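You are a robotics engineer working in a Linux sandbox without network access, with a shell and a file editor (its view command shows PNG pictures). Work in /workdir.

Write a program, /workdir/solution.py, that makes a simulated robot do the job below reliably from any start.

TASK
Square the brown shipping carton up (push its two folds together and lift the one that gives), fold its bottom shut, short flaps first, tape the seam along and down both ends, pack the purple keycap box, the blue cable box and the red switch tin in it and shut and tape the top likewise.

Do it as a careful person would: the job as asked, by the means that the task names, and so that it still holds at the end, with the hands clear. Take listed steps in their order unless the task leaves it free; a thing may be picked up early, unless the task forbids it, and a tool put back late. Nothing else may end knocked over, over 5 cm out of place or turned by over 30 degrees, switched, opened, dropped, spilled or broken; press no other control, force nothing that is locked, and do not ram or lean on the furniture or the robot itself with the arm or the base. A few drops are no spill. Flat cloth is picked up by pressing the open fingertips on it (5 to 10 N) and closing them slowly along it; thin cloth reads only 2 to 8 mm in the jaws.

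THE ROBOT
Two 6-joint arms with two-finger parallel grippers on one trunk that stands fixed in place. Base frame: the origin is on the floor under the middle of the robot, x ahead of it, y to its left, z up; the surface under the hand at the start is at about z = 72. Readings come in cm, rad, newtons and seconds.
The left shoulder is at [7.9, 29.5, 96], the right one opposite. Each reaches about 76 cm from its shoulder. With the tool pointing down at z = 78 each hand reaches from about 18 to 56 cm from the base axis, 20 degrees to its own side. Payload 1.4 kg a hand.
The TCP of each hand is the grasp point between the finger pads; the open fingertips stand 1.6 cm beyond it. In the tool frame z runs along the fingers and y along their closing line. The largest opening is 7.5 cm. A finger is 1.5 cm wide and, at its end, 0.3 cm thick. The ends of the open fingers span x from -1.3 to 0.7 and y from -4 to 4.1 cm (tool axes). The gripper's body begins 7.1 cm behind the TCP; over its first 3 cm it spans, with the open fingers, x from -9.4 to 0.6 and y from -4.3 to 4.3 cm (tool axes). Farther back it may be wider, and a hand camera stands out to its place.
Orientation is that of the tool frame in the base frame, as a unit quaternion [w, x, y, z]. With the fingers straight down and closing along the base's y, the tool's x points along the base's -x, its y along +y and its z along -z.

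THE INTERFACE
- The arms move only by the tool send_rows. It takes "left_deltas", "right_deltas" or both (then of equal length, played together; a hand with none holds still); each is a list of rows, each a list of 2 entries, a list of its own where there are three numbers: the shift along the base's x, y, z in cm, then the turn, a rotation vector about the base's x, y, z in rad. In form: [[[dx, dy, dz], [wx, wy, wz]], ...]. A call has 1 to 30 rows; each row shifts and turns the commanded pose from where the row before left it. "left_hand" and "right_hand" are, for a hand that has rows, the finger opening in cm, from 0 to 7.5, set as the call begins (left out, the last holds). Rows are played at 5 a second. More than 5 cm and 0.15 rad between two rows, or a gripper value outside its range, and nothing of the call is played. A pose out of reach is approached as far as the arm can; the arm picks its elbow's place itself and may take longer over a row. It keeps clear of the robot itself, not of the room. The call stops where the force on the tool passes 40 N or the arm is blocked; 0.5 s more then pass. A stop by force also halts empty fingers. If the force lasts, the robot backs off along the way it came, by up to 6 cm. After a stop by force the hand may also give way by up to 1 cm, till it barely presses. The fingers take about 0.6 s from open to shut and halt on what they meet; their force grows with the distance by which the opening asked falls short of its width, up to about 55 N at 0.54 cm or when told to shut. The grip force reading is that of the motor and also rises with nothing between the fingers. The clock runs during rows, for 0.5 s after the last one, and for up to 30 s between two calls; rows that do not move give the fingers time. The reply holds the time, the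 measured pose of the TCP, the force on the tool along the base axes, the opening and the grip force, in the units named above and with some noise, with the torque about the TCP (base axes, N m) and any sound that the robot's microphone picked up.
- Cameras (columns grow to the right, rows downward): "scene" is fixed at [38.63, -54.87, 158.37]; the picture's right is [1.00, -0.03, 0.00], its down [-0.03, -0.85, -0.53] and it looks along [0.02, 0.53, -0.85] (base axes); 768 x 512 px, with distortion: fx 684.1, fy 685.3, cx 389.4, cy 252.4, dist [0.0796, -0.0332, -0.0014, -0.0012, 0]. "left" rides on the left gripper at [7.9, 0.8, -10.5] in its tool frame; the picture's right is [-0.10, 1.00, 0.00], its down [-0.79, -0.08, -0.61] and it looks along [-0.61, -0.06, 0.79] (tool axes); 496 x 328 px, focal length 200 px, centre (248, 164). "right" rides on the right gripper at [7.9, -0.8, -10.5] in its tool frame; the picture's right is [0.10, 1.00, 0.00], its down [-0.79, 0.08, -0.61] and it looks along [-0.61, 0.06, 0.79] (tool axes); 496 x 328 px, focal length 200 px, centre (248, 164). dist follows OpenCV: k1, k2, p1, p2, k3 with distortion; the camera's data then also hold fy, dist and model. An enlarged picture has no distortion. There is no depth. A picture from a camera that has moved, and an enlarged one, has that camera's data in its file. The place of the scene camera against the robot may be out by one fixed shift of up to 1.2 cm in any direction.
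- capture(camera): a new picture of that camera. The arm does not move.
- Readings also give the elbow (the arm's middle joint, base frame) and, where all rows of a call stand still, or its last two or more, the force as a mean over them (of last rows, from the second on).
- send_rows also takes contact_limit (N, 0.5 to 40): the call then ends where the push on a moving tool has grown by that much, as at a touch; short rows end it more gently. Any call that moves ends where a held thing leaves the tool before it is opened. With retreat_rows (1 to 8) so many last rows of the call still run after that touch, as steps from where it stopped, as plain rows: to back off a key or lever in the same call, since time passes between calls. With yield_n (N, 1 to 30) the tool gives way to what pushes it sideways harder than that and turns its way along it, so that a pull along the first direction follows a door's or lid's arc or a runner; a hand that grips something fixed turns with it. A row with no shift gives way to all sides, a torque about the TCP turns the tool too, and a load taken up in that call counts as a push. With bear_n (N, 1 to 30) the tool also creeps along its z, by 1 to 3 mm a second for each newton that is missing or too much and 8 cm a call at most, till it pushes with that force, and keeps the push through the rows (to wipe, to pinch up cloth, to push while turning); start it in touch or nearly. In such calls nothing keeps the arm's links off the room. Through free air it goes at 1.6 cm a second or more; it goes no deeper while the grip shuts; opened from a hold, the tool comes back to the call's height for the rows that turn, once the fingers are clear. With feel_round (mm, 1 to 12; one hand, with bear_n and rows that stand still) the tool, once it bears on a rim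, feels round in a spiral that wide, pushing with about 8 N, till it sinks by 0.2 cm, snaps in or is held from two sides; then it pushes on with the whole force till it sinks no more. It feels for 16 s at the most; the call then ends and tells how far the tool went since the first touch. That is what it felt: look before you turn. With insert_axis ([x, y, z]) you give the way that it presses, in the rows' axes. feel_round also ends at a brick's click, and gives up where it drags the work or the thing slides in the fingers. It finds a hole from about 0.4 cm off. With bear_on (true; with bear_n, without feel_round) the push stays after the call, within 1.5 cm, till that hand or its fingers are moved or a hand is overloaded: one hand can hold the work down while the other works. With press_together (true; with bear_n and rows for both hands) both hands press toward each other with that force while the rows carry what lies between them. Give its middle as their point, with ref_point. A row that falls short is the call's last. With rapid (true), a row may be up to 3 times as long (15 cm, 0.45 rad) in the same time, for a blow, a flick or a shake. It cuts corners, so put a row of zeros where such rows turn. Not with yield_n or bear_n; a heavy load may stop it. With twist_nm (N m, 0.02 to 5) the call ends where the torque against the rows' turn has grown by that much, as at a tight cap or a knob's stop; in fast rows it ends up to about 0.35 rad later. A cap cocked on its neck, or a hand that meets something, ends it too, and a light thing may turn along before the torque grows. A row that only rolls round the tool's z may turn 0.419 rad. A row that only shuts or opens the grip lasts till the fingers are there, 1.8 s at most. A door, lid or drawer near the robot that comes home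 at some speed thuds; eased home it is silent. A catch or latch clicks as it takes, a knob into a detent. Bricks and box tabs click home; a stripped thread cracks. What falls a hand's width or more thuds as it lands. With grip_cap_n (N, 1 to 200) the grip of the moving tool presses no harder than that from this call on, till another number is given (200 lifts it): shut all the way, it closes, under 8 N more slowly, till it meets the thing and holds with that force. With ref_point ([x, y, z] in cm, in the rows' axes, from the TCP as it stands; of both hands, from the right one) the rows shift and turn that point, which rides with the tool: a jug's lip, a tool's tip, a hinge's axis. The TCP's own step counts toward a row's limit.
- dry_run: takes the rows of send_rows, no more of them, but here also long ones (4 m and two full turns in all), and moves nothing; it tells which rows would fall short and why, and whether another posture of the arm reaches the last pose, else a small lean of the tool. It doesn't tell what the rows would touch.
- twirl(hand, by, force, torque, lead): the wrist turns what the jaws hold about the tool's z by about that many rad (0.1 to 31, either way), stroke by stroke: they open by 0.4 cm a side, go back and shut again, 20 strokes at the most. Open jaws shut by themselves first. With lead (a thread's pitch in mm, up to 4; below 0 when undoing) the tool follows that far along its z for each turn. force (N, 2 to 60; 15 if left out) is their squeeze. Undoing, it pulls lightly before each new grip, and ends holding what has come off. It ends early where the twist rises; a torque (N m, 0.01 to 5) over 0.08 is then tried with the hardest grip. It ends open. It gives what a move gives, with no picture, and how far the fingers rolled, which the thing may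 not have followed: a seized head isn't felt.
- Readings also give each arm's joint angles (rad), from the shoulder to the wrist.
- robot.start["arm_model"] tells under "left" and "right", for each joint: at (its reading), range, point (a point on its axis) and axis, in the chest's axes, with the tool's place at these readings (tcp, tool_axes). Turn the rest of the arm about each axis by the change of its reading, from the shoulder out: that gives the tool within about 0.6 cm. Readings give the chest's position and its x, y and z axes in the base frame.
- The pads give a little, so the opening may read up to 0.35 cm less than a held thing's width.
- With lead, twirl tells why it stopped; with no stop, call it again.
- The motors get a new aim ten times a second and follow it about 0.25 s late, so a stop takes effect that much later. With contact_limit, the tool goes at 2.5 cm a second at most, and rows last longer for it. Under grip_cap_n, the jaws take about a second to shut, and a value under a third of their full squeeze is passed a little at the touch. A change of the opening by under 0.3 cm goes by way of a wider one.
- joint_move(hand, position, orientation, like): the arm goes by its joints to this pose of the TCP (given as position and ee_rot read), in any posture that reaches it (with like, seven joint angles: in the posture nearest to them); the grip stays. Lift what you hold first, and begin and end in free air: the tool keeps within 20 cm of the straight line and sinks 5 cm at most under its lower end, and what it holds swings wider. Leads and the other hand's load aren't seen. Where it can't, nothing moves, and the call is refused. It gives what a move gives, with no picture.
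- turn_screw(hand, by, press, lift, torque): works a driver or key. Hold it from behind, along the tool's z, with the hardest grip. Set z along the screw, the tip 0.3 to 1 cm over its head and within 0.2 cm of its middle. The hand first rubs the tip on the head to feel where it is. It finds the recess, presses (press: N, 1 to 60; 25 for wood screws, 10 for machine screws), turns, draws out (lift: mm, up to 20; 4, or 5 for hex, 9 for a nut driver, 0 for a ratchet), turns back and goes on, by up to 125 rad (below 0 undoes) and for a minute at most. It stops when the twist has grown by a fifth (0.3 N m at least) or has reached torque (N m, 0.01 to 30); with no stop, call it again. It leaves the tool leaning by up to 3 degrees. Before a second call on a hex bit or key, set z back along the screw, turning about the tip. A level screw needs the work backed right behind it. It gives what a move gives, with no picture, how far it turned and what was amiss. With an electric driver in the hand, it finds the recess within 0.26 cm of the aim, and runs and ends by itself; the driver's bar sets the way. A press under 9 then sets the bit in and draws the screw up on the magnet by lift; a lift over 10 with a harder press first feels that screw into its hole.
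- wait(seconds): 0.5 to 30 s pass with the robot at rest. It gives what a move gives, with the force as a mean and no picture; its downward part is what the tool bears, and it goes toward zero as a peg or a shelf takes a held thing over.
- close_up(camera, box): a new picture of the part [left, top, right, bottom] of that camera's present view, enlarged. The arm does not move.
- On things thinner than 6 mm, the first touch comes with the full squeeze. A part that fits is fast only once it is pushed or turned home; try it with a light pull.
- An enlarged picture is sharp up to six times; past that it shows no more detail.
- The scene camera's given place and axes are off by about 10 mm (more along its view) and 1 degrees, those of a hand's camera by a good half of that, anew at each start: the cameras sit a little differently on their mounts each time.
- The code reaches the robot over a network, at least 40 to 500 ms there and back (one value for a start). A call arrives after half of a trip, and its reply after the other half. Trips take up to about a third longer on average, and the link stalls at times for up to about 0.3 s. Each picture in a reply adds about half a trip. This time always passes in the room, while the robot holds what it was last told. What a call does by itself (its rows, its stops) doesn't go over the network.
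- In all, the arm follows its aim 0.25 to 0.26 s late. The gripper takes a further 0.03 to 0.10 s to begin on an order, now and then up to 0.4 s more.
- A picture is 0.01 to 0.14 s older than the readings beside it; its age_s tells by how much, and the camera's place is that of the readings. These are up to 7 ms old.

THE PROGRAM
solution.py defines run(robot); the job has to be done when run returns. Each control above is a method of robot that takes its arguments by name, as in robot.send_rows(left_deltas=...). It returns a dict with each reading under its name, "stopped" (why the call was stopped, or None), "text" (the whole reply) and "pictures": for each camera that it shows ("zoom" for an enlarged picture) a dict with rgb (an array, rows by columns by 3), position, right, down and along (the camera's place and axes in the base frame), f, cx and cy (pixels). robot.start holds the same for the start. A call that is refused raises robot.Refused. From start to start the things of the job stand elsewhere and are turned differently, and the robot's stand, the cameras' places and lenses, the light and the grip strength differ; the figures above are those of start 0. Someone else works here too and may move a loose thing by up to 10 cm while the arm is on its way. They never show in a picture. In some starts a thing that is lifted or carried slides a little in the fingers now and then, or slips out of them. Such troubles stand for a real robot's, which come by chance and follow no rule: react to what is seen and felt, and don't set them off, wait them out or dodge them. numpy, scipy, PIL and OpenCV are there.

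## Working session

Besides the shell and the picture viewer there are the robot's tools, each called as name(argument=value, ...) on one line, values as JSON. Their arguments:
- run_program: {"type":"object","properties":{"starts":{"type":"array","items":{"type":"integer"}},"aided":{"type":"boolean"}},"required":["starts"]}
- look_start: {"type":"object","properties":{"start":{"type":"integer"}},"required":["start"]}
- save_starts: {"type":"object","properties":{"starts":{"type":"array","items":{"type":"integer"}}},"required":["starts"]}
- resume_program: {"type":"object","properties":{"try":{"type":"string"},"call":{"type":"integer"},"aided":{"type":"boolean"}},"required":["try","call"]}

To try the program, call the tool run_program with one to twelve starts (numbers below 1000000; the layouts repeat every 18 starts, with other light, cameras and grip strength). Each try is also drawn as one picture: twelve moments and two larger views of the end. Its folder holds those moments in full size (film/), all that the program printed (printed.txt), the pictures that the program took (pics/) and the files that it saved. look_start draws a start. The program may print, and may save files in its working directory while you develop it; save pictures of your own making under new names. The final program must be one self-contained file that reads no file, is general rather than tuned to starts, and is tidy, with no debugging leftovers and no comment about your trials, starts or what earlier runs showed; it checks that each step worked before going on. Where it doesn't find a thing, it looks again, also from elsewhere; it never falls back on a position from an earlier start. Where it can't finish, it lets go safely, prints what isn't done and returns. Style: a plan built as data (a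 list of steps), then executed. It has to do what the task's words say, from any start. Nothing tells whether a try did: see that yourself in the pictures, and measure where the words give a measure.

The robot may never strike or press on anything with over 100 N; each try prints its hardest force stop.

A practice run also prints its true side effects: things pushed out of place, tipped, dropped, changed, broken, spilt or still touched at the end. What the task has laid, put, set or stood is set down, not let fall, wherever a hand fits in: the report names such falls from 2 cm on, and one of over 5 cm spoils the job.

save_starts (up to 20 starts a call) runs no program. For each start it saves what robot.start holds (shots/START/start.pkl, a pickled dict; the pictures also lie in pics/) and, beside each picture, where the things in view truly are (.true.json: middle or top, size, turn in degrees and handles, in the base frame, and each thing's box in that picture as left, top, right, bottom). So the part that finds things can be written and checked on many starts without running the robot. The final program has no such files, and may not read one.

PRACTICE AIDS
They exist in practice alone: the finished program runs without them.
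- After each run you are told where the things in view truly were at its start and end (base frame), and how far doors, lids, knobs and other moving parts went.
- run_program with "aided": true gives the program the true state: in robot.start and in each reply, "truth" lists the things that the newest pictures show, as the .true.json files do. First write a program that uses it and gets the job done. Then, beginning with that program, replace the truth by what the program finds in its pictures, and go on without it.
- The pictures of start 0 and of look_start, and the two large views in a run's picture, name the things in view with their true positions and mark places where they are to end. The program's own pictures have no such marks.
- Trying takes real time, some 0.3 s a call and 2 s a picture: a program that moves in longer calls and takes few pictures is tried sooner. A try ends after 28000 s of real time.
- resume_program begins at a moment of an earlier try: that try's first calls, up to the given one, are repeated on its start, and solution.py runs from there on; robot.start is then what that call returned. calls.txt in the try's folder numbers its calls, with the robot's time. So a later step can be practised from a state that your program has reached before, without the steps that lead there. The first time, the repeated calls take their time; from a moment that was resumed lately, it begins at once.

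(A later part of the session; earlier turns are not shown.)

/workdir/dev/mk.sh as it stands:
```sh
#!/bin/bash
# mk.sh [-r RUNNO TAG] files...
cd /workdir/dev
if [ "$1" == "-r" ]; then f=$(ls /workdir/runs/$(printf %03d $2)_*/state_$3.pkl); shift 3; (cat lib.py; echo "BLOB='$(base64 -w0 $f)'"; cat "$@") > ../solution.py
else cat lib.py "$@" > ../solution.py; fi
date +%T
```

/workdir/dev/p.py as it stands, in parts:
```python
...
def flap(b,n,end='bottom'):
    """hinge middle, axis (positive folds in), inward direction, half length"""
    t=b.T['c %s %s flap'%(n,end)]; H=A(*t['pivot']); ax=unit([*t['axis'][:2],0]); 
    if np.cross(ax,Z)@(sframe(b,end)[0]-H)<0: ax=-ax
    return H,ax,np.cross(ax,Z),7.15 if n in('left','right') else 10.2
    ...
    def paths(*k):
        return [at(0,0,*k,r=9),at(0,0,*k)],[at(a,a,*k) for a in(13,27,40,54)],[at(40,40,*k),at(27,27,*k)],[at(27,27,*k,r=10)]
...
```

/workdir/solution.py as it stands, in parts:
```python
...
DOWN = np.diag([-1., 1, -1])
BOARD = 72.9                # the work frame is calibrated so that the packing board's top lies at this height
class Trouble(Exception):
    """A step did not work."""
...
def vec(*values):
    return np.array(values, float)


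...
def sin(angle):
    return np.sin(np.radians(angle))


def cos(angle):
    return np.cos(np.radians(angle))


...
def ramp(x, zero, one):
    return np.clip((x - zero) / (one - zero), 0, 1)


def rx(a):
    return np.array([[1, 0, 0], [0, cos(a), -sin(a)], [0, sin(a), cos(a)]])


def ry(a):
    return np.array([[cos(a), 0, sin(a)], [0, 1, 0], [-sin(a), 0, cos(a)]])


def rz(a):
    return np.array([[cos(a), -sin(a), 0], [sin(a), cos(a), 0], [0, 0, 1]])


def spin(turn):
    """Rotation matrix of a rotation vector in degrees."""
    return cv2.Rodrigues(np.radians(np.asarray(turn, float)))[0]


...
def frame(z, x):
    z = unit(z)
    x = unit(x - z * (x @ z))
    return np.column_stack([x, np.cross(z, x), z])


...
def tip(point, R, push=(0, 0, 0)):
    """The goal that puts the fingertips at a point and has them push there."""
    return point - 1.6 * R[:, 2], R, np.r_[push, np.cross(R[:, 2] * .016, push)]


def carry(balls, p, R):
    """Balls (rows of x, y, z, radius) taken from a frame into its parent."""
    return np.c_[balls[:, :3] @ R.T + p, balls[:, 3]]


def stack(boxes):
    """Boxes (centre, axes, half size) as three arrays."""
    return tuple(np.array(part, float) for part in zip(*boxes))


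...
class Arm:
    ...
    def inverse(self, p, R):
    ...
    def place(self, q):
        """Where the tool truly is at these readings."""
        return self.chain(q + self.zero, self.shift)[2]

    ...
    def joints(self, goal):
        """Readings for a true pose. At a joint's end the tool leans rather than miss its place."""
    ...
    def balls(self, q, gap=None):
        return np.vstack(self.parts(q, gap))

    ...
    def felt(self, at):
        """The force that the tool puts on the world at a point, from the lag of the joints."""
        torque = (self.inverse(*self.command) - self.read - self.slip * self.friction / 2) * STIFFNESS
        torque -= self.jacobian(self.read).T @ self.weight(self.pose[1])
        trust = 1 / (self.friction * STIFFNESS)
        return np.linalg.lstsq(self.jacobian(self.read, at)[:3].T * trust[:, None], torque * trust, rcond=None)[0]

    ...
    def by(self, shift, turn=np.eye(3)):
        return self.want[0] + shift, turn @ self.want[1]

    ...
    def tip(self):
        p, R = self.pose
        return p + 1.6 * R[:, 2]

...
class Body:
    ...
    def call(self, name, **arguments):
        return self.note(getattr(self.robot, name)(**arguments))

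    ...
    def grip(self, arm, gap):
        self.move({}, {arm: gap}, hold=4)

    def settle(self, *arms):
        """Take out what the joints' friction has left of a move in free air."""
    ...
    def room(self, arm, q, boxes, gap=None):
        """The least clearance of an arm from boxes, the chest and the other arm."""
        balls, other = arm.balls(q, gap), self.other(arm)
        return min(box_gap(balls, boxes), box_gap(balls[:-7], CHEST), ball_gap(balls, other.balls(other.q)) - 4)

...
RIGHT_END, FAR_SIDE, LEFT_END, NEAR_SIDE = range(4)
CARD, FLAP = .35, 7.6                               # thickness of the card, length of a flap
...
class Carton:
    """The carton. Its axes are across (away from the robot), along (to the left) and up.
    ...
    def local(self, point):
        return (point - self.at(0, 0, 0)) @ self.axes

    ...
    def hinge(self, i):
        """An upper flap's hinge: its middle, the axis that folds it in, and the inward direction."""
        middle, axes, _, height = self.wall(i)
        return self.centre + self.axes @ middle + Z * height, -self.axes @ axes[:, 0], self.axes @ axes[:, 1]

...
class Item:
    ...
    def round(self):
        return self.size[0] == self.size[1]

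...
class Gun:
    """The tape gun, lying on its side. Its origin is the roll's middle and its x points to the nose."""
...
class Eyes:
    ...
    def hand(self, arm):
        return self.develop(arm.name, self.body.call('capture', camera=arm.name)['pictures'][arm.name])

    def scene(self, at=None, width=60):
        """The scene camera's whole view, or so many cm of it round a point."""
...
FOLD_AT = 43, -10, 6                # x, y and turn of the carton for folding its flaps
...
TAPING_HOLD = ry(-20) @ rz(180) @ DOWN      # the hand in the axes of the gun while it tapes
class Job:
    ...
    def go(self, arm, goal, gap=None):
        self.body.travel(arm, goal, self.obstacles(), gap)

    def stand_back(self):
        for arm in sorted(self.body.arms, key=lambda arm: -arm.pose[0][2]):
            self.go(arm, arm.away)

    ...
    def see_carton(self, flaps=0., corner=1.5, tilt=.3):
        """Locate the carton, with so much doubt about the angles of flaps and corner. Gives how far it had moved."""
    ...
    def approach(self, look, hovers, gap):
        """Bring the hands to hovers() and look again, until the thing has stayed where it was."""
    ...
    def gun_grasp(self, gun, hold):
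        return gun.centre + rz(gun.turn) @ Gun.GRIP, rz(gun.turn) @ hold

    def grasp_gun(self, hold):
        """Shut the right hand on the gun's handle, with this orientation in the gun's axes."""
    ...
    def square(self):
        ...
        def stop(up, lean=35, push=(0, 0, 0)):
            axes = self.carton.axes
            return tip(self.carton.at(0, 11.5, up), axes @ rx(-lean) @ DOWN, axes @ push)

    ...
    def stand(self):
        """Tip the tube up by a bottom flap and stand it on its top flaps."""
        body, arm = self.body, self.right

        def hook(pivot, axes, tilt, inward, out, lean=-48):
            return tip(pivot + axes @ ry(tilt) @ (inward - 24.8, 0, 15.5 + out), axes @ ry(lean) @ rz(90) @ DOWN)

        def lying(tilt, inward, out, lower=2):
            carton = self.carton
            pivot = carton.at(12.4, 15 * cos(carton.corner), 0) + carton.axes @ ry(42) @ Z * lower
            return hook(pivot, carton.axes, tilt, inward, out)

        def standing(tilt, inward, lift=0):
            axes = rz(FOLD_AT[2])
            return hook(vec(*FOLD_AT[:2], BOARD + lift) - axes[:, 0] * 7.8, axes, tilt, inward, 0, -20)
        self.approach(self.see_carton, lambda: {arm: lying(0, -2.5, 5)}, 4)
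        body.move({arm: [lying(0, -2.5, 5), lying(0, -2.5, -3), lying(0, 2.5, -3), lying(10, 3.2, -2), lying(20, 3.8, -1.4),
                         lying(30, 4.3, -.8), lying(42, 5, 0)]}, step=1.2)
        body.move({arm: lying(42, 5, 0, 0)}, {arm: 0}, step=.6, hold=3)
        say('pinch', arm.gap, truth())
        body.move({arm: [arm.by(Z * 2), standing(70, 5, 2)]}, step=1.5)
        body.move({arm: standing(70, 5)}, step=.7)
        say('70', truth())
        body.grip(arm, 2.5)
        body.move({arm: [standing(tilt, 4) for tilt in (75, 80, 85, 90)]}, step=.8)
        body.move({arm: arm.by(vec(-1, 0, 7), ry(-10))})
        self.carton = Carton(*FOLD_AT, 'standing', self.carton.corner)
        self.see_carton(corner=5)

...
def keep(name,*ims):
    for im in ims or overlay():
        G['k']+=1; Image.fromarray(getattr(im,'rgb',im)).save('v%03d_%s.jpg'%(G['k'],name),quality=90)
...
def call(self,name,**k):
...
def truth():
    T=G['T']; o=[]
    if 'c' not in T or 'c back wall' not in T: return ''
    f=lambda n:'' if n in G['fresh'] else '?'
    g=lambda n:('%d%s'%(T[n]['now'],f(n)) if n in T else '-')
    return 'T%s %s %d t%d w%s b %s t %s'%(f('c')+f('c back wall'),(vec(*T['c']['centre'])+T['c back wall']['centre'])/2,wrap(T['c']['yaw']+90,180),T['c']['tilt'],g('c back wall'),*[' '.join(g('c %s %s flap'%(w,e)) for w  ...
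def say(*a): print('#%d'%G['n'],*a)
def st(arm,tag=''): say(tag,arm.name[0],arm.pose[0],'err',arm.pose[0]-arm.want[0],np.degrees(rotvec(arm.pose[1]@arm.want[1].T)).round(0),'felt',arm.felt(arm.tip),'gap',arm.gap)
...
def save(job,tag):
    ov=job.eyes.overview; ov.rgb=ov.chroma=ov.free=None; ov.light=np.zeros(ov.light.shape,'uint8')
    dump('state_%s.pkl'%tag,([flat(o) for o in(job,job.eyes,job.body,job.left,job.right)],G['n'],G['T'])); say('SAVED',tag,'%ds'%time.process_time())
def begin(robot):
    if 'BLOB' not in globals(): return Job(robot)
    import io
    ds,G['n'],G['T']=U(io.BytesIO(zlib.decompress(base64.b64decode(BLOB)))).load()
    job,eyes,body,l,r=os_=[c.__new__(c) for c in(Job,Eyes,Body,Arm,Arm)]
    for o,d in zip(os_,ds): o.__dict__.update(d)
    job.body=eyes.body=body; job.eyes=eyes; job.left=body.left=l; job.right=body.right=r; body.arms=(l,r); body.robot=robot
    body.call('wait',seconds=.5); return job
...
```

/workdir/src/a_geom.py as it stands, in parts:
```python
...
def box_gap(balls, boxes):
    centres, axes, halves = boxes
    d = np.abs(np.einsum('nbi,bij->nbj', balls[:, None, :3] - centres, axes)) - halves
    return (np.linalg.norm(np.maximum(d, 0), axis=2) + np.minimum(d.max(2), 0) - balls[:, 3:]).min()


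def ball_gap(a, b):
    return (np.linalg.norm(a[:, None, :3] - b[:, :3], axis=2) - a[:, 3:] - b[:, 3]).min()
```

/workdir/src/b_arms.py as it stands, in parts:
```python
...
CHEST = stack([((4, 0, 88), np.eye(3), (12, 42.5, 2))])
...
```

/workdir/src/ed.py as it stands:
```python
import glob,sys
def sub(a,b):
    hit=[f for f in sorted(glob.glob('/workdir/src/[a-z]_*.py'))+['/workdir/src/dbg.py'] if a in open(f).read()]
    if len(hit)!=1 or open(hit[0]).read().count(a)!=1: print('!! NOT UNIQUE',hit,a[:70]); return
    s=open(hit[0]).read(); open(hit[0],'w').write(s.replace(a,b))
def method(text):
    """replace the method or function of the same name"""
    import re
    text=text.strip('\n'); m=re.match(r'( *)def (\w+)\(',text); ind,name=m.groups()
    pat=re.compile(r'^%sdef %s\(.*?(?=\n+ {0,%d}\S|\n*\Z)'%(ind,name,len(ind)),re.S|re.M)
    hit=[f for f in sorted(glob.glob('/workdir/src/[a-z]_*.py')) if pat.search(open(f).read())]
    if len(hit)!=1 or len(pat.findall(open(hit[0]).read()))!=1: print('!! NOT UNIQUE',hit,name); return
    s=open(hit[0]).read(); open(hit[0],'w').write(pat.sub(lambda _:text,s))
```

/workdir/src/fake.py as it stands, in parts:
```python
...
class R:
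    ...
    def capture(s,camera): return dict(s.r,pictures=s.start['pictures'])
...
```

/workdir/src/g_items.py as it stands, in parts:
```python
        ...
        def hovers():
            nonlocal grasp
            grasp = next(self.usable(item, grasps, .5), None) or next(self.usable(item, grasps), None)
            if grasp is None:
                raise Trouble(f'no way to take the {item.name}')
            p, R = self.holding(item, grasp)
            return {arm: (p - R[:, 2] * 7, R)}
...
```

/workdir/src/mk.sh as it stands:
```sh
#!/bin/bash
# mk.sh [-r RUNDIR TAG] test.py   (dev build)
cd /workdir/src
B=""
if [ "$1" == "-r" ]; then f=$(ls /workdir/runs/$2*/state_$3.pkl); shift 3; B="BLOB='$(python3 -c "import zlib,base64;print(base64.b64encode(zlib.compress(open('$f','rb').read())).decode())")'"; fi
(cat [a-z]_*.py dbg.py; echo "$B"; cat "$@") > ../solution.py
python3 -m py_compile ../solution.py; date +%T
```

```bash
cd /workdir/src; cat > j_flaps.py <<'EOF'
    # ---- folding the upper flaps

    def panels(self, *without):
        """The board and the carton but for some of its upper flaps."""
        boxes = [box for k, box in enumerate(self.carton.boxes()) if (k - 1) / 3 not in without]
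        return stack(boxes + [(vec(60, 0, BOARD - 50), np.eye(3), (100, 200, 50))])

    def ease(self, arm, goals, boxes, gap):
        """How well an arm keeps from its joints' ends and from boxes along a way."""
        margin = min(map(arm.margin, goals))
        if margin < -.15:
            return margin * 10
        return min(margin * 10, *(self.body.room(arm, arm.joints(goal), boxes, gap) for goal in goals))

    def on_flap(self, i, angle, reach, shift, R):
        """Fingertips on a flap folded by an angle, so far from its hinge and shifted along it; R is the hand at no angle."""
        middle, axis, _ = self.carton.hinge(i)
        fold = spin(axis * angle)
        return tip(middle + fold @ Z * reach + shift, fold @ R)

    def carry_by_ends(self, place):
        """Pinch both upright short flaps, and by them bring the carton to a place and true its corners."""
        body = self.body

        def pinches(carton, up):
            goals = {}
            for arm, i in (self.left, LEFT_END), (self.right, RIGHT_END):
                middle, axis, _ = carton.hinge(i)
                goals[arm] = tip(middle + Z * (4.5 + up), frame(Z, axis * arm.sign) @ ry(-25) @ DOWN)
            return goals
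        self.approach(lambda: self.see_carton(corner=4), lambda: pinches(self.carton, 6), 5)
        start, end = self.carton, replace(self.carton, x=place[0], y=place[1], turn=place[2], corner=90)
        body.move(pinches(start, 4))
        body.settle(*body.arms)
        body.move(pinches(start, 0), step=1.5)
        body.move({}, dict.fromkeys(body.arms, 0), hold=4)
        say('ends', self.left.gap, self.right.gap, truth())
        for arm in body.arms:
            self.check_grip(arm, CARD, 'short flap', .2)
        a, b = (vec(carton.x, carton.y, carton.turn, carton.corner) for carton in (start, end))
        past = replace(end, corner=90 - 7 * (start.stance == 'standing'))
        stages = [pinches(replace(start, x=x, y=y, turn=turn, corner=corner), .8) for x, y, turn, corner in np.linspace(a, b, 6)]
        stages += [pinches(past, .8), pinches(past, 0)]
        body.move({arm: [stage[arm] for stage in stages] for arm in body.arms}, step=1, turn=3)
        say('past', truth())
        body.move({}, dict.fromkeys(body.arms, 4), hold=3)
        body.move(pinches(end, 6))
        self.carton = end
        if self.see_carton(corner=4) > 3 or abs(self.carton.corner - 90) > 9:
            raise Trouble('the carton does not stand square in its place')

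    def crease(self, i):
        """Pinch a short flap and bend it in, so that it stays leaning."""
        body = self.body

        def way(pitch, shift, stages):
            across = self.carton.hinge(i)[1] * (1 if i == LEFT_END else -1)
            return [self.on_flap(i, angle, reach, across * shift, frame(Z, across) @ ry(pitch) @ DOWN) for angle, reach in stages]
        above, pinch, bend = (0, 10), (0, 5), [(angle, 5) for angle in (13, 27, 40, 54)]
        back, off = [(40, 5), (27, 5)], (27, 11)
        self.stand_back()
        boxes = self.panels(i)
        arm, *style = max(((arm, pitch, shift) for arm in body.arms for pitch in (0, -10, -20, -30, -38) for shift in (-2, 0, 2)),
                          key=lambda option: self.ease(option[0], way(*option[1:], [above, pinch, *bend, off]), boxes, 3.5))
        say('crease', arm.name, style, self.ease(arm, way(*style, [above, pinch, *bend, off]), boxes, 3.5))
        self.approach(self.see_carton, lambda: {arm: way(*style, [above])[0]}, 3.5)
        body.move({arm: way(*style, [above, pinch])}, step=1.5)
        body.grip(arm, 0)
        self.check_grip(arm, CARD, 'short flap', .2)
        body.move({arm: way(*style, bend)}, turn=4.5, hold=15)
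        say(truth())
        body.move({arm: way(*style, back)})
        body.grip(arm, 3.5)
        body.move({arm: way(*style, [off])})
        self.carton.flaps[i] = 27

    def fold_ends(self):
        """Press both short flaps down at once, well past level so that they stay nearly shut."""
        body = self.body

        def fingers(angle, off=.7, reach=6, force=0):
            carton, goals = self.carton, {}
            for arm, i in (self.left, LEFT_END), (self.right, RIGHT_END):
                middle, axis, inward = carton.hinge(i)
                fold = spin(axis * angle)
                R = carton.axes @ ry(-5) @ rx(-arm.sign * np.interp(angle, (0, 60), (32, 42))) @ rz(-90 * arm.sign) @ DOWN
                goals[arm] = tip(middle + fold @ (Z * reach - inward * (off + .3)), R, fold @ inward * force * ramp(angle, 10, 40))
            return goals

        def sweep(angles, force, step):
            body.move({arm: [fingers(angle, force=force)[arm] for angle in angles] for arm in body.arms}, step=step, hold=2)
        self.approach(lambda: self.see_carton((5, 0, 5, 0)), lambda: fingers(0, 3, 11), 7.5)
        body.move(fingers(0, 1.5))
        body.settle(*body.arms)
        for angles in (10, 20, 30, 40), (50, 60), (75, 90), (105, 118):
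            sweep(angles, 5.5, .8)
            say(angles[-1], truth(), *[arm.felt(arm.tip) for arm in body.arms])
        body.call('wait', seconds=10)
        sweep((100, 80, 60), 0, 1.2)
        body.move({arm: arm.by(self.carton.axes @ (0, 8 * arm.sign, 7)) for arm in body.arms})
        self.carton.flaps[[LEFT_END, RIGHT_END]] = 72
        self.see_carton((10, 0, 10, 0))
        if self.carton.flaps[[LEFT_END, RIGHT_END]].min() < 50:
            raise Trouble('a short flap did not fold')

    def side_pinch(self, i, angle, depth=3.2):
        """The left hand on the left end of a long flap."""
        along = self.carton.axes[:, 1]
        return self.on_flap(i, angle, 5, along * (10.2 - depth), frame(-Z * cos(85) - along * sin(85), -Z))

    def fold_side(self, i, place=None):
        """Pinch a long flap and fold it over the short ones, holding these down if need be; then take the carton to a place."""
        body, left, right = self.body, self.left, self.right

        def presser(up, force=0):
            return tip(self.carton.at(-.5, 0, up), self.carton.axes @ ry(-30) @ DOWN, -Z * force)
        self.approach(self.see_carton, lambda: {left: self.side_pinch(i, 0, -4)}, 3.5)
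        body.move({left: self.side_pinch(i, 0, -2)})
        body.settle(left)
        body.move({left: self.side_pinch(i, 0)}, step=1.5)
        body.grip(left, 0)
        say('pinch', left.gap, truth())
        self.check_grip(left, CARD, 'long flap', .2)
        first = self.carton.flaps[[FAR_SIDE, NEAR_SIDE]].max() < 20
        if first:
            self.go(right, presser(12), 7.5)
            body.move({right: presser(4)})
            body.settle(right)
            body.move({right: presser(-.8, 2)}, step=1)
            say('held', truth())
        body.move({left: [self.side_pinch(i, angle) for angle in (15, 30, 45)]}, turn=4.5)
        say(45, truth())
        if first:
            body.move({right: [right.by(self.carton.axes @ shift) for shift in ((-2, 0, 12), (0, -18, 12))]})
        body.move({left: [self.side_pinch(i, angle) for angle in (60, 78)]}, turn=4.5)
        self.carton.flaps[[LEFT_END, RIGHT_END, i]] = 86, 86, 43
        self.go(right, right.away)
        body.call('wait', seconds=20)
        say(78, truth())
        body.move({left: [self.side_pinch(i, angle) for angle in (60, 43)]})
        if place:
            carton, goals = self.carton, []
            for carton.x, carton.y, carton.turn in np.linspace((carton.x, carton.y, carton.turn), place, 6):
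                goals.append(self.side_pinch(i, 43))
            body.move({left: goals}, step=1.2, turn=4)
        body.grip(left, 2.5)
        body.move({left: self.side_pinch(i, 43, -4)})
        self.see_carton(np.eye(4)[i] * 6)
        if self.carton.flaps[i] < 30:
            raise Trouble('a long flap did not fold')

EOF
cat > k_tape.py <<'EOF'
    # ---- taping

    def taping_place(self):
        """Where the carton's seam can be run along with the gun while the other hand holds it."""
        return min(self.board[0] + 9.5, 47), max(-16, self.gun.y + 27), 45

    def roller_goal(self, across, along, up, nose, push=(0, 0, 0)):
        """The right hand's goal for the gun's roller at a point of the carton, the nose turned ahead from straight down."""
        axes, roller = self.carton.axes, self.carton.at(across, along, up)
        G = axes @ rx(nose) @ frame(-X, -Z)
        p, force = roller + G @ (Gun.GRIP - Gun.ROLLER), axes @ push
        return p, G @ TAPING_HOLD, np.r_[force, np.cross((roller - p) / 100, force)]

    def roller(self):
        p, R = self.right.pose
        return p + R @ TAPING_HOLD.T @ (Gun.ROLLER - Gun.GRIP)

    def hold_shut(self):
        """Press both long flaps down with the left hand's fingers astride the seam."""
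        body, arm = self.body, self.left

        def fingers(up, force=0):
            return tip(self.carton.at(0, 6.5, up), self.carton.axes @ ry(-5) @ rx(-40) @ rz(-90) @ DOWN, -Z * force)
        self.approach(lambda: self.see_carton((0, 4, 0, 4)), lambda: {arm: fingers(9)}, 7.5)
        body.move({arm: fingers(7)})
        body.settle(arm)
        for up, gap, force in (4, 7.5, 3), (2, 7.5, 9), (.8, 7.5, 12), (.3, 4, 10):
            body.move({arm: fingers(up, force)}, {arm: gap}, step=.6)
            say(up, self.carton.local(arm.tip), arm.felt(arm.tip), truth())
        if self.carton.local(arm.tip)[2] > 1.5:
            raise Trouble('the long flaps did not shut')
        self.carton.flaps[:] = 90

    def take_gun(self):
        body, arm = self.body, self.right
        self.grasp_gun(TAPING_HOLD)
        arm.load = 4.2, (vec(-.25, -1.3, 0) - Gun.GRIP) @ TAPING_HOLD, carry(Gun.BALLS, -Gun.GRIP @ TAPING_HOLD, TAPING_HOLD.T)
        body.move({arm: arm.by(Z * 12)}, step=1.5)
        self.check_grip(arm, 2.1, Gun.name)

    def put_gun(self):
        body, arm = self.body, self.right
        p, R = self.gun_grasp(self.gun, TAPING_HOLD)
        self.go(arm, (p + Z * 10, R))
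        body.move({arm: (p + Z * 3, R)}, step=2)
        body.move({arm: (p, R)}, step=.8)
        arm.load = None
        body.move({arm: (p, R)})
        body.grip(arm, 6)
        body.move({arm: (p + Z * 10, R)})

    def tape(self):
        """Run one strip up the right end, along the seam and down the left end, and pull it off the roll."""
        body, left, right, carton = self.body, self.left, self.right, self.carton
        across = 0

        def roll(along, up, nose, push_along=0, push_up=0, gain=.5):
            nonlocal across
            n = len(body.heard)
            body.move({right: self.roller_goal(across, along, up, nose, (0, push_along, push_up))}, step=1.2)
            at = carton.local(self.roller())
            across = np.clip(across - gain * at[0], -1.5, 1.5)
            say('%.1f %.1f %d' % (along, up, nose), at, (right.felt(self.roller()) @ carton.axes).round(), *body.heard[n:])
            return at[1:]
        self.go(right, self.roller_goal(0, -15.5, -6.3, 15))
        roll(-14, -6.3, 15, gain=1)
        wall, up = roll(-12.1, -6.3, 15, 5.5)
        for height in -6.3, -4.5, -2.7, -1.2, -.6, 0, .5, 1, 1.5, 2:
            along, up = roll(wall, height, 15, 5.5)
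            if along > wall + 1.3:
                break
        up = min(up, height + .6)
        for along in np.arange(along, 1.5, 2.2):
            up = roll(along, up, 15, 0, -7)[1]
        say(truth()); keep('mid', self.eyes.scene(carton.centre), self.eyes.hand(left), self.eyes.hand(right))
        R = rz(-90) @ ry(-70) @ rz(40) @ DOWN
        body.move({left: [left.by(carton.axes @ shift) for shift in ((0, 2, 3), (12, 2, 6))]})
        self.go(left, tip(carton.at(10, 2, 4), R), 0)
        body.move({left: tip(carton.at(5.3, 2, 2), R)})
        body.settle(left)
        body.move({left: tip(carton.at(5.3, 2, .5), R, -Z * 12)}, step=1)
        st(left); keep('held', self.eyes.scene(carton.centre), self.eyes.hand(left))
        for along, nose in (3, 0), (5, -25), (7, -52):
            up = roll(along, up, nose, 0, -6)[1]
        for aim in np.arange(8.8, 14, .8):
            top = up
            along, up = roll(aim, top, nose, 0, -5)
            if up < top - .8:
                break
        along = roll(along, top - 2, nose, -2)[0]
        for down in 2, 3.5, 5, 6.5, 7.8:
            along = roll(along, top - down, nose, -5.5)[0]
        roll(along + 2, top - 7, nose)
        say(truth()); keep('end', self.eyes.scene(carton.centre), self.eyes.hand(right))
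        roll(15, 0, -45)
        roll(14, 7, -20)
        body.move({left: [left.by(Z * 3), left.by(vec(0, 15, 8))]})

EOF
cat > /tmp/e.py <<'EOF'
from ed import *
method('''
    def check_grip(self, arm, width, name, give=.7):
        if not -give < arm.gap - width < 1.2:
            raise Trouble(f'the {name} is not in the hand')
''')
sub('''            axes = rz(FOLD_AT[2])
            return hook(vec(*FOLD_AT[:2], BOARD + lift) - axes[:, 0] * 7.8, axes, tilt, inward, 0, -20)''','''            axes = self.carton.axes
            return hook(vec(FOLD_AT[0], self.carton.y, BOARD + lift) - axes[:, 0] * 7.8, axes, tilt, inward, 0, -20)''')
sub('''        self.carton = Carton(*FOLD_AT, 'standing', self.carton.corner)
        self.see_carton(corner=5)''','''        self.carton = Carton(FOLD_AT[0], self.carton.y, self.carton.turn, 'standing', 97)
        self.see_carton(corner=8)''')
EOF
PYTHONPATH=. python3 /tmp/e.py
cat > t2.py <<'EOF'
def run(robot):
    job=begin(robot)
    job.carry_by_ends(FOLD_AT); save(job,'g')
    job.crease(LEFT_END); job.crease(RIGHT_END); save(job,'h')
    job.fold_ends(); save(job,'i')
    job.fold_side(FAR_SIDE); save(job,'j'); job.fold_side(NEAR_SIDE,job.taping_place()); save(job,'k')
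    job.take_gun(); job.hold_shut(); save(job,'l'); job.tape(); save(job,'m'); job.put_gun(); job.stand_back(); job.see_carton(); save(job,'n')
EOF
cat > dry.py <<'EOF'
# dry.py: run solution.py (built with -r) against an ideal robot with vision stubbed; report margins and clearances
import pickle,sys,numpy as np,runpy,inspect
from scipy.spatial.transform import Rotation as Ro
M=runpy.run_path('/workdir/solution.py'); g=M['run'].__globals__
Job,Body,Eyes,Arm=[g[k] for k in('Job','Body','Eyes','Arm')]
def where(): return next((f.function,f.lineno) for f in inspect.stack()[2:] if isinstance(f.frame.f_locals.get('self'),Job) and f.function not in('go','approach'))
def play(s,paths,grips=None):
    for a in paths: a.read=a.q; a.command=paths[a][-1]
    for a,v in (grips or {}).items(): a.gap=v
_move=Body.move
def move(s,goals,*a,**k):
    _move(s,goals,*a,**k); o=[]
    for arm,gs in goals.items():
        gs=gs if isinstance(gs,list) else [gs]
        w=min(gs,key=arm.margin)
        if arm.margin(w)<.03: o.append('%s margin %.2f %s'%(arm.name,arm.margin(w),(arm.inverse(w[0]-arm.shift,w[1])-arm.zero).round(2).tolist()))
        c=g['box_gap'](arm.balls(arm.q)[:-7],g['CHEST'])
        if c<1: o.append('chest %.1f'%c)
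    d=g['ball_gap'](s.left.balls(s.left.q),s.right.balls(s.right.q))
    if d<4: o.append('pair %.1f'%d)
    if o: print(where(),*o)
Body.play=play; Body.move=move; Body.call=lambda *a,**k:{}
Job.see_carton=lambda *a,**k:0; Job.find=lambda *a,**k:0; Job.check_grip=lambda *a,**k:0
Eyes.scene=Eyes.hand=lambda *a,**k:0
for k in('keep','save','st')+(() if 'v' in sys.argv else ('say',)): g[k]=lambda *a,**k:0
M['run'](None)
EOF
./mk.sh -r 045 f t2.py; python3 dry.py
```

```text
03:23:21
('fold_ends', 1447) right margin -0.11 [-0.07, 0.49, 1.11, 1.64, 0.75, -1.82]
('fold_side', 1478) pair 3.4
('fold_side', 1494) chest 0.1
('roll', 1558) pair 3.7
('tape', 1577) pair 2.2
('tape', 1579) pair 2.4
('roll', 1558) pair 2.4
('roll', 1558) pair 3.1
```

```bash
cd /workdir/src; cat > t2.py <<'EOF'
def run(robot):
    job=begin(robot)
    job.carry_by_ends(FOLD_AT); save(job,'g')
    job.crease(LEFT_END); job.crease(RIGHT_END); save(job,'h')
    job.fold_ends(); save(job,'i')
    job.fold_side(FAR_SIDE); save(job,'j'); job.fold_side(NEAR_SIDE,job.taping_place()); save(job,'k')
    job.take_gun(); job.hold_shut(); save(job,'l')
EOF
./mk.sh -r 045 f t2.py
```

```text
03:23:28
```

resume_program(try="runs/045_start0", call=126, aided=true)

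```text
start 0: the program crashed; ended at 309 s after 3 calls; force stops 0; side effects: order carton left bottom is still touched; picture: runs/046_start0/film.png
truly, at the start (base frame, cm): brown shipping carton middle [34.6, -6.6, 73.1], turned -4.0 degrees; purple keycap box middle [26.4, 23.6, 74.4], turned -135.0 degrees; brown shipping carton inside top [34.2, -10.8, 80.7], turned -4.0 degrees; blue cable box middle [37.0, 18.3, 74.7], turned -94.0 degrees; red switch tin middle [52.0, 24.0, 75.0], turned 99.0 degrees; brown shipping carton left wall middle [31.6, -6.4, 73.7], turned to 2.0 degrees (shut 90.0, open 0.0); brown shipping carton left bottom flap middle [30.9, -14.6, 73.7], turned to 0.0 degrees (shut 90.0, open 0.0); brown shipping carton left top flap middle [32.2, 1.8, 73.7], turned to 0.0 degrees (shut 90.0, open 0.0); brown shipping carton front bottom flap middle [33.9, -15.2, 73.1], turned to 0.0 degrees (shut 90.0, open 0.0); packing board middle [36.2, -11.7, 72.4], turned -90.0 degrees; brown shipping carton front top flap middle [35.2, 2.0, 73.1], turned to 0.0 degrees (shut 90.0, open 0.0); brown shipping carton back wall middle [49.5, -7.8, 74.0], turned to 178.0 degrees (shut 90.0, open 0.0); brown shipping carton back bottom flap middle [48.8, -16.4, 74.0], turned to 0.0 degrees (shut 90.0, open 0.0); brown shipping carton back top flap middle [50.2, 0.8, 74.0], turned to 0.0 degrees (shut 90.0, open 0.0); red tape gun middle [34.7, -40.5, 75.8], turned 5.0 degrees; folded purple t-shirt middle [29.5, 59.9, 75.1], turned -89.0 degrees
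truly, at the end (base frame, cm): brown shipping carton middle [38.9, -4.7, 86.1], turned -84.0 degrees; purple keycap box middle [26.4, 23.6, 74.4], turned -135.0 degrees; brown shipping carton inside top [46.5, -4.2, 90.4], turned -84.0 degrees; blue cable box middle [52.2, 36.5, 73.8], turned -89.0 degrees; brown shipping carton left bottom flap middle [45.1, 3.6, 95.1], turned to 0.4 degrees (shut 90.0, open 0.0); brown shipping carton back bottom flap middle [53.7, -8.6, 94.7], turned to 1.3 degrees (shut 90.0, open 0.0); brown shipping carton right bottom flap middle [47.4, -17.6, 93.4], turned to -0.1 degrees (shut 90.0, open 0.0); brown shipping carton front bottom flap middle [38.8, -5.4, 94.7], turned to 0.4 degrees (shut 90.0, open 0.0); brown shipping carton left wall middle [45.3, 4.2, 86.9], turned to 71.1 degrees (shut 90.0, open 0.0); brown shipping carton back wall middle [53.9, -7.9, 86.1], turned to 108.9 degrees (shut 90.0, open 0.0); brown shipping carton right wall middle [47.6, -16.9, 85.2], turned to 71.1 degrees (shut 90.0, open 0.0); brown shipping carton left top flap middle [45.4, 5.0, 78.7], turned to -0.8 degrees (shut 90.0, open 0.0); brown shipping carton front top flap middle [39.2, -4.0, 77.5], turned to 1.5 degrees (shut 90.0, open 0.0); brown shipping carton back top flap middle [54.0, -7.2, 77.4], turned to 0.9 degrees (shut 90.0, open 0.0); brown shipping carton right top flap middle [47.7, -16.3, 77.0], turned to 0.0 degrees (shut 90.0, open 0.0); packing board middle [36.2, -11.7, 72.4], turned -90.0 degrees
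truly, parts that move: brown shipping carton left wall turns from 90 (shut) to 0 (open) degrees: 2 at the start, 2 to 134.2 on the way, 71.1 at the end; brown shipping carton left bottom flap turns from 90 (shut) to 0 (open) degrees: 0 at the start, 0 to 0.4 on the way, 0.4 at the end; brown shipping carton left top flap turns from 90 (shut) to 0 (open) degrees: 0 at the start, -0.8 to 0 on the way, -0.8 at the end; brown shipping carton front bottom flap turns from 90 (shut) to 0 (open) degrees: 0 at the start, 0 to 0.4 on the way, 0.4 at the end; brown shipping carton front top flap turns from 90 (shut) to 0 (open) degrees: 0 at the start, 0 to 6.4 on the way, 1.5 at the end; brown shipping carton back wall turns from 90 (shut) to 0 (open) degrees: 178 at the start, 45.8 to 178 on the way, 108.9 at the end; brown shipping carton back bottom flap turns from 90 (shut) to 0 (open) degrees: 0 at the start, -3.6 to 5 on the way, 1.3 at the end; brown shipping carton back top flap turns from 90 (shut) to 0 (open) degrees: 0 at the start, -0.1 to 0.9 on the way, 0.9 at the end
  [128] left hand out of reach, approached as far as the arm can: row 11 (row 11: the arm would meet the other arm; short by 2.4 cm and 0.07 rad)
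Traceback (most recent call last):
  File "solution.py", line 1663, in run
    job.carry_by_ends(FOLD_AT); save(job,'g')
    ~~~~~~~~~~~~~~~~~^^^^^^^^^
  File "solution.py", line 1378, in carry_by_ends
    self.approach(lambda: self.see_carton(corner=4), lambda: pinches(self.carton, 6), 5)
    ~~~~~~~~~~~~~^^^^^^^^^^^^^^^^^^^^^^^^^^^^^^^^^^^^^^^^^^^^^^^^^^^^^^^^^^^^^^^^^^^^^^^
  File "solution.py", line 1084, in approach
    self.go(arm, goal, gap)
    ~~~~~~~^^^^^^^^^^^^^^^^
  File "solution.py", line 889, in go
    self.body.travel(arm, goal, self.obstacles(), gap)
    ~~~~~~~~~~~~~~~~^^^^^^^^^^^^^^^^^^^^^^^^^^^^^^^^^^
  File "solution.py", line 389, in travel
    return self.play({arm: path + path[-1:]}, None if gap is None else {arm: gap})
           ~~~~~~~~~^^^^^^^^^^^^^^^^^^^^^^^^^^^^^^^^^^^^^^^^^^^^^^^^^^^^^^^^^^^^^^
  File "solution.py", line 313, in play
    raise Trouble(reply['stopped'] or 'a move fell short')
<run_path>.Trouble: a move fell short
```

```bash
cd /workdir/src; cat > /tmp/e.py <<'EOF'
from ed import *
method('''
    def approach(self, look, hovers, gap):
        """Bring the hands to hovers() and look again, until the thing has stayed where it was."""
        for _ in range(4):
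            goals = hovers()
            for arm in sorted(goals, key=lambda arm: -self.body.apart(arm, arm.joints(goals[arm]))):
                if self.body.apart(arm, arm.joints(goals[arm])) < 0:
                    self.go(self.body.other(arm), self.body.other(arm).away)
                self.go(arm, goals[arm], gap)
            if look() < 1.5:
                return
        raise Trouble('the thing does not stay where it is')
''')
method('''
    def room(self, arm, q, boxes, gap=None):
        """The least clearance of an arm from boxes, the chest and the other arm."""
        balls = arm.balls(q, gap)
        return min(box_gap(balls, boxes), box_gap(balls[:-7], CHEST), self.apart(arm, q, balls))

    def apart(self, arm, q, balls=None):
        """How much nearer an arm may come to the other one."""
        other = self.other(arm)
        return ball_gap(arm.balls(q) if balls is None else balls, other.balls(other.q)) - 4
''')
EOF
PYTHONPATH=. python3 /tmp/e.py
cat > tail.py <<'EOF'
_run=run
def run(robot):
    import traceback
    try: _run(robot)
    except Exception as e:
        print('FAIL #%d'%G['n'],repr(e),[(f.name,f.lineno) for f in traceback.extract_tb(e.__traceback__)[1:]],truth())
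        if robot: keep('fail',*[robot.capture(camera=c)['pictures'][c]['rgb'] for c in('scene','left','right')])
EOF
sed -i 's/cat "\$@")/cat "$@" tail.py)/' mk.sh; ./mk.sh -r 045 f t2.py; python3 dry.py
```

```text
03:30:09
('fold_ends', 1455) right margin -0.11 [-0.07, 0.49, 1.11, 1.64, 0.75, -1.82]
('fold_side', 1486) pair 3.4
('fold_side', 1502) chest 0.1
```

resume_program(try="runs/045_start0", call=126, aided=true)

```text
start 0: the program ran to its end; ended at 576 s after 115 calls; force stops 0; side effects: order carton back bottom is still touched; order carton front bottom is still touched; order tape gun is still touched; picture: runs/047_start0/film.png
truly, at the start (base frame, cm): brown shipping carton middle [34.6, -6.6, 73.1], turned -4.0 degrees; purple keycap box middle [26.4, 23.6, 74.4], turned -135.0 degrees; brown shipping carton inside top [34.2, -10.8, 80.7], turned -4.0 degrees; blue cable box middle [37.0, 18.3, 74.7], turned -94.0 degrees; red switch tin middle [52.0, 24.0, 75.0], turned 99.0 degrees; brown shipping carton left wall middle [31.6, -6.4, 73.7], turned to 2.0 degrees (shut 90.0, open 0.0); brown shipping carton left bottom flap middle [30.9, -14.6, 73.7], turned to 0.0 degrees (shut 90.0, open 0.0); brown shipping carton left top flap middle [32.2, 1.8, 73.7], turned to 0.0 degrees (shut 90.0, open 0.0); brown shipping carton front bottom flap middle [33.9, -15.2, 73.1], turned to 0.0 degrees (shut 90.0, open 0.0); packing board middle [36.2, -11.7, 72.4], turned -90.0 degrees; brown shipping carton front top flap middle [35.2, 2.0, 73.1], turned to 0.0 degrees (shut 90.0, open 0.0); brown shipping carton back wall middle [49.5, -7.8, 74.0], turned to 178.0 degrees (shut 90.0, open 0.0); brown shipping carton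 back bottom flap middle [48.8, -16.4, 74.0], turned to 0.0 degrees (shut 90.0, open 0.0); brown shipping carton back top flap middle [50.2, 0.8, 74.0], turned to 0.0 degrees (shut 90.0, open 0.0); red tape gun middle [34.7, -40.5, 75.8], turned 5.0 degrees; folded purple t-shirt middle [29.5, 59.9, 75.1], turned -89.0 degrees
truly, at the end (base frame, cm): brown shipping carton middle [40.2, -21.1, 85.3], turned -45.0 degrees; purple keycap box middle [26.4, 23.6, 74.4], turned -135.0 degrees; brown shipping carton inside top [45.6, -15.7, 89.5], turned -45.0 degrees; blue cable box middle [52.2, 36.5, 73.8], turned -89.0 degrees; red switch tin middle [52.0, 24.0, 75.0], turned 99.0 degrees; brown shipping carton left bottom flap middle [40.8, -10.8, 89.7], turned to 90.0 degrees (shut 90.0, open 0.0); red tape gun middle [36.9, -46.9, 88.1], turned 47.0 degrees; brown shipping carton left wall middle [38.1, -8.1, 85.3], turned to 89.9 degrees (shut 90.0, open 0.0); brown shipping carton front bottom flap middle [42.9, -18.4, 90.1], turned to 90.3 degrees (shut 90.0, open 0.0); brown shipping carton back bottom flap middle [48.4, -12.9, 90.3], turned to 86.8 degrees (shut 90.0, open 0.0); brown shipping carton back wall middle [51.1, -10.3, 85.3], turned to 90.1 degrees (shut 90.0, open 0.0); brown shipping carton right bottom flap middle [50.4, -20.5, 89.7], turned to 90.0 degrees (shut 90.0, open 0.0); brown shipping carton front top flap middle [40.1, -21.1, 76.7], turned to -1.2 degrees (shut 90.0, open 0.0); brown shipping carton back top flap middle [50.9, -10.4, 76.7], turned to 3.7 degrees (shut 90.0, open 0.0); brown shipping carton right wall middle [53.1, -23.2, 85.3], turned to 89.9 degrees (shut 90.0, open 0.0); packing board middle [36.2, -11.7, 72.4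], turned -90.0 degrees
truly, parts that move: brown shipping carton left wall turns from 90 (shut) to 0 (open) degrees: 2 at the start, 2 to 96.1 on the way, 89.9 at the end; brown shipping carton left bottom flap turns from 90 (shut) to 0 (open) degrees: 0 at the start, -1.2 to 137.5 on the way, 90 at the end; brown shipping carton left top flap turns from 90 (shut) to 0 (open) degrees: 0 at the start, -0.8 to 0 on the way, -0.7 at the end; brown shipping carton front bottom flap turns from 90 (shut) to 0 (open) degrees: 0 at the start, -1.9 to 90.3 on the way, 90.3 at the end; brown shipping carton front top flap turns from 90 (shut) to 0 (open) degrees: 0 at the start, -1.2 to 1.7 on the way, -1.2 at the end; brown shipping carton back wall turns from 90 (shut) to 0 (open) degrees: 178 at the start, 83.9 to 178 on the way, 90.1 at the end; brown shipping carton back bottom flap turns from 90 (shut) to 0 (open) degrees: 0 at the start, -0.6 to 86.8 on the way, 86.8 at the end; brown shipping carton back top flap turns from 90 (shut) to 0 (open) degrees: 0 at the start, -1.4 to 3.7 on the way, 3.7 at the end
 0 t 0? 1 0 1
#155 crease right [-20, 0] 0.6925853770003261
#158 see [44.1 -9.7 85.1] 12 w89 [ 1.  1. 26.  0.] 0.80 174 T [44.2 -9.2 85.3] 14 t90 w89 b 1 0 24 0 t 0 1 0? 1
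#161 see [43.9 -9.8 85.3] 12 w89 [ 1.  2. 27.  1.] 0.77 168 T [44.2 -9.2 85.3] 14 t90 w89 b 1 0 24 0 t 0 1 0? 1
#164 T [44.2 -8.9 85.4] 14 t90 w89 b 52 0 24 0 t 0 1 0? 1
#167 SAVED h 1s
#172 see [ 44.2 -10.1  85.2] 12 w89 [28.  1. 24.  1.] 0.86 266 T [44.3 -9.5 85.3] 14 t90 w88 b 27 0 24 0 t 0 1 0 1
#175 40 T [44.4 -9.7 85.3] 14 t90 w90 b 40 0 41 0 t 0 1 0 1 [ 0.  -1.9 -2.2] [-0.5  2.8 -1. ]
#176 60 T [44.3 -9.7 85.3] 14 t90 w90 b 56 0 56 0 t 0 1 0 1 [ 0.9 -2.5 -5.3] [-0.   2.9 -4.2]
#177 90 T [44.2 -9.8 85.3] 14 t90 w90 b 91 0 97 0 t 0 0 0 1 [-0.1  0.6 -4.3] [ 0.4  1.2 -5.6]
#178 118 T [44.2 -9.8 85.3] 14 t90 w90 b 123 0 134 -1 t 0 0 0 1 [-0.   2.5 -2.1] [ 0.9 -1.6 -3.3]
#184 see [ 44.2 -10.3  85.2] 13 w90 [73.  1. 83. -2.] 0.78 312 T [44.2 -9.8 85.3] 14 t90 w90 b 75 0 82 -1 t 0 0 0 1
#184 SAVED i 2s
#188 see [ 44.1 -10.4  85.2] 13 w91 [74.  1. 82. -2.] 0.83 241 T [44.2 -9.8 85.3] 14 t90 w90 b 75 0 82 -1 t 0 0 0 1
#192 pinch 0.26 T [44.3 -9.7 85.3] 14 t90 w90 b 75 0 82 -1 t 0 0 0 1
#196 held T [44.4 -9.7 85.3] 13 t90 w90 b 97 0 97 -1 t 0 0 0 1
#197 45 T [44.5 -9.6 85.3] 14 t90 w90 b 98 42 98 -1 t 0 1 0 0
#201 78 T [44.3 -9.9 85.6] 12 t89 w90 b 88 75 88 -1 t 0? 1 0 0
#206 see [ 44.1 -10.5  85.4] 11 w90 [85. 41. 86. -2.] 0.92 318 T [ 44.5 -10.1  85.3] 12 t90 w90 b 86 42 85 -1 t 0? 1 0 0
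#206 SAVED j 2s
#209 see [ 44.1 -10.5  85.4] 11 w90 [84. 42. 84. -2.] 0.88 326 T [ 44.5 -10.1  85.3] 12 t90 w90 b 86 42 85 -1 t 0? 1 0 0
#213 pinch 0.26 T [ 44.3 -10.1  85.3] 12 t90 w90 b 86 42 85 0 t 0? 1 0 0
#214 45 T [ 45.  -10.2  86. ] 13 t94 w89 b 85 41 86 37 t 0? 0 0 0
#217 78 T [ 44.4 -10.4  85.8] 12 t93 w89 b 88 41 88 71 t 0? -1 0 0
#223 see [ 44.9 -16.4  85.4] 44 w90 [86. 40. 85. 43.] 0.90 283 T [ 45.3 -15.9  85.3] 45 t90 w90 b 86 41 86 41 t 0? 0 0 0
#223 SAVED k 3s
#235 see [ 45.  -16.4  85.3] 44 w90 [84. 39. 85. 41.] 0.87 300 T [ 45.3 -15.9  85.3] 45 t90 w90 b 86 41 86 41 t 0? 0 0 0
#238 4 [-0.1  6.5  3.6] [ 1.  -0.3 -4.6] T [ 45.5 -15.8  85.3] 45 t90 w90 b 87 53 87 53 t 0? 1 0 0
#239 2 [0.1 6.6 1.5] [  1.7  -0.8 -11.9] T [ 45.3 -15.9  85.3] 45 t90 w90 b 89 68 89 79 t 0? 0 0 1
#240 0.8 [0.2 6.6 0.7] [  2.5  -2.  -16.2] T [ 45.3 -15.9  85.3] 45 t90 w90 b 90 77 90 90 t 0? 0 0 1
#241 0.3 [-0.2  6.4  0.5] [  2.7  -1.7 -13.9] T [ 45.7 -15.7  85.3] 45 t90 w90 b 90 86 90 90 t 0? 3 0 -1
#241 SAVED l 3s
```

```bash
cd /workdir/src; head -12 ../runs/047_start0/printed.txt; sed -i "s/    d=g\['ball_gap'\](s.left.balls(s.left.q),s.right.balls(s.right.q))/    d=g['ball_gap'](s.left.balls(s.left.q),s.right.balls(s.right.q))\n    if d<1.5: o.append('load %.1f'%d)\n    L=s.right.load; s.right.load=None; d=g['ball_gap'](s.left.balls(s.left.q),s.right.balls(s.right.q)); s.right.load=L/" dry.py
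cat > t2.py <<'EOF'
def run(robot):
    job=begin(robot)
    job.tape(); save(job,'m'); job.put_gun(); job.stand_back(); job.see_carton(); save(job,'n')
EOF
./mk.sh -r 047 l t2.py; python3 dry.py
```

```text
#132 see [46.4 -5.7 85. ] 6 w110 [-2.  1. -1.  0.] 0.71 222 T [46.5 -5.3 85.3] 7 t90 w109 b 0 1 0 0 t 0 0 0 1
#136 ends 0.26 0.26 T [46.5 -5.4 85.3] 8 t90 w110 b 1 1 0 0 t 0 1 0 1
#137 past T [43.2 -9.7 85.3] 8 t90 w83 b 1 1 0 0 t 0 2 0 1
#142 see [ 42.9 -10.   85.2] 6 w84 [1. 1. 0. 1.] 0.75 255 T [43.1 -9.6 85.3] 8 t90 w84 b 1 1 0 0 t 0 1 0 1
#142 SAVED g 0s
#144 crease right [-20, -2] 1.381899118303725
#147 see [ 42.9 -10.1  85.3] 7 w84 [ 1.  1. -0.  1.] 0.88 266 T [43.1 -9.6 85.3] 8 t90 w84 b 1 1 0 0 t 0? 1 0 1
#150 T [44.5 -9.8 85.5] 12 t90 w88 b 1 1 51 0 t 0? 1 0 1
#155 crease right [-20, 0] 0.6925853770003261
#158 see [44.1 -9.7 85.1] 12 w89 [ 1.  1. 26.  0.] 0.80 174 T [44.2 -9.2 85.3] 14 t90 w89 b 1 0 24 0 t 0 1 0? 1
#161 see [43.9 -9.8 85.3] 12 w89 [ 1.  2. 27.  1.] 0.77 168 T [44.2 -9.2 85.3] 14 t90 w89 b 1 0 24 0 t 0 1 0? 1
#164 T [44.2 -8.9 85.4] 14 t90 w89 b 52 0 24 0 t 0 1 0? 1
03:40:26
```

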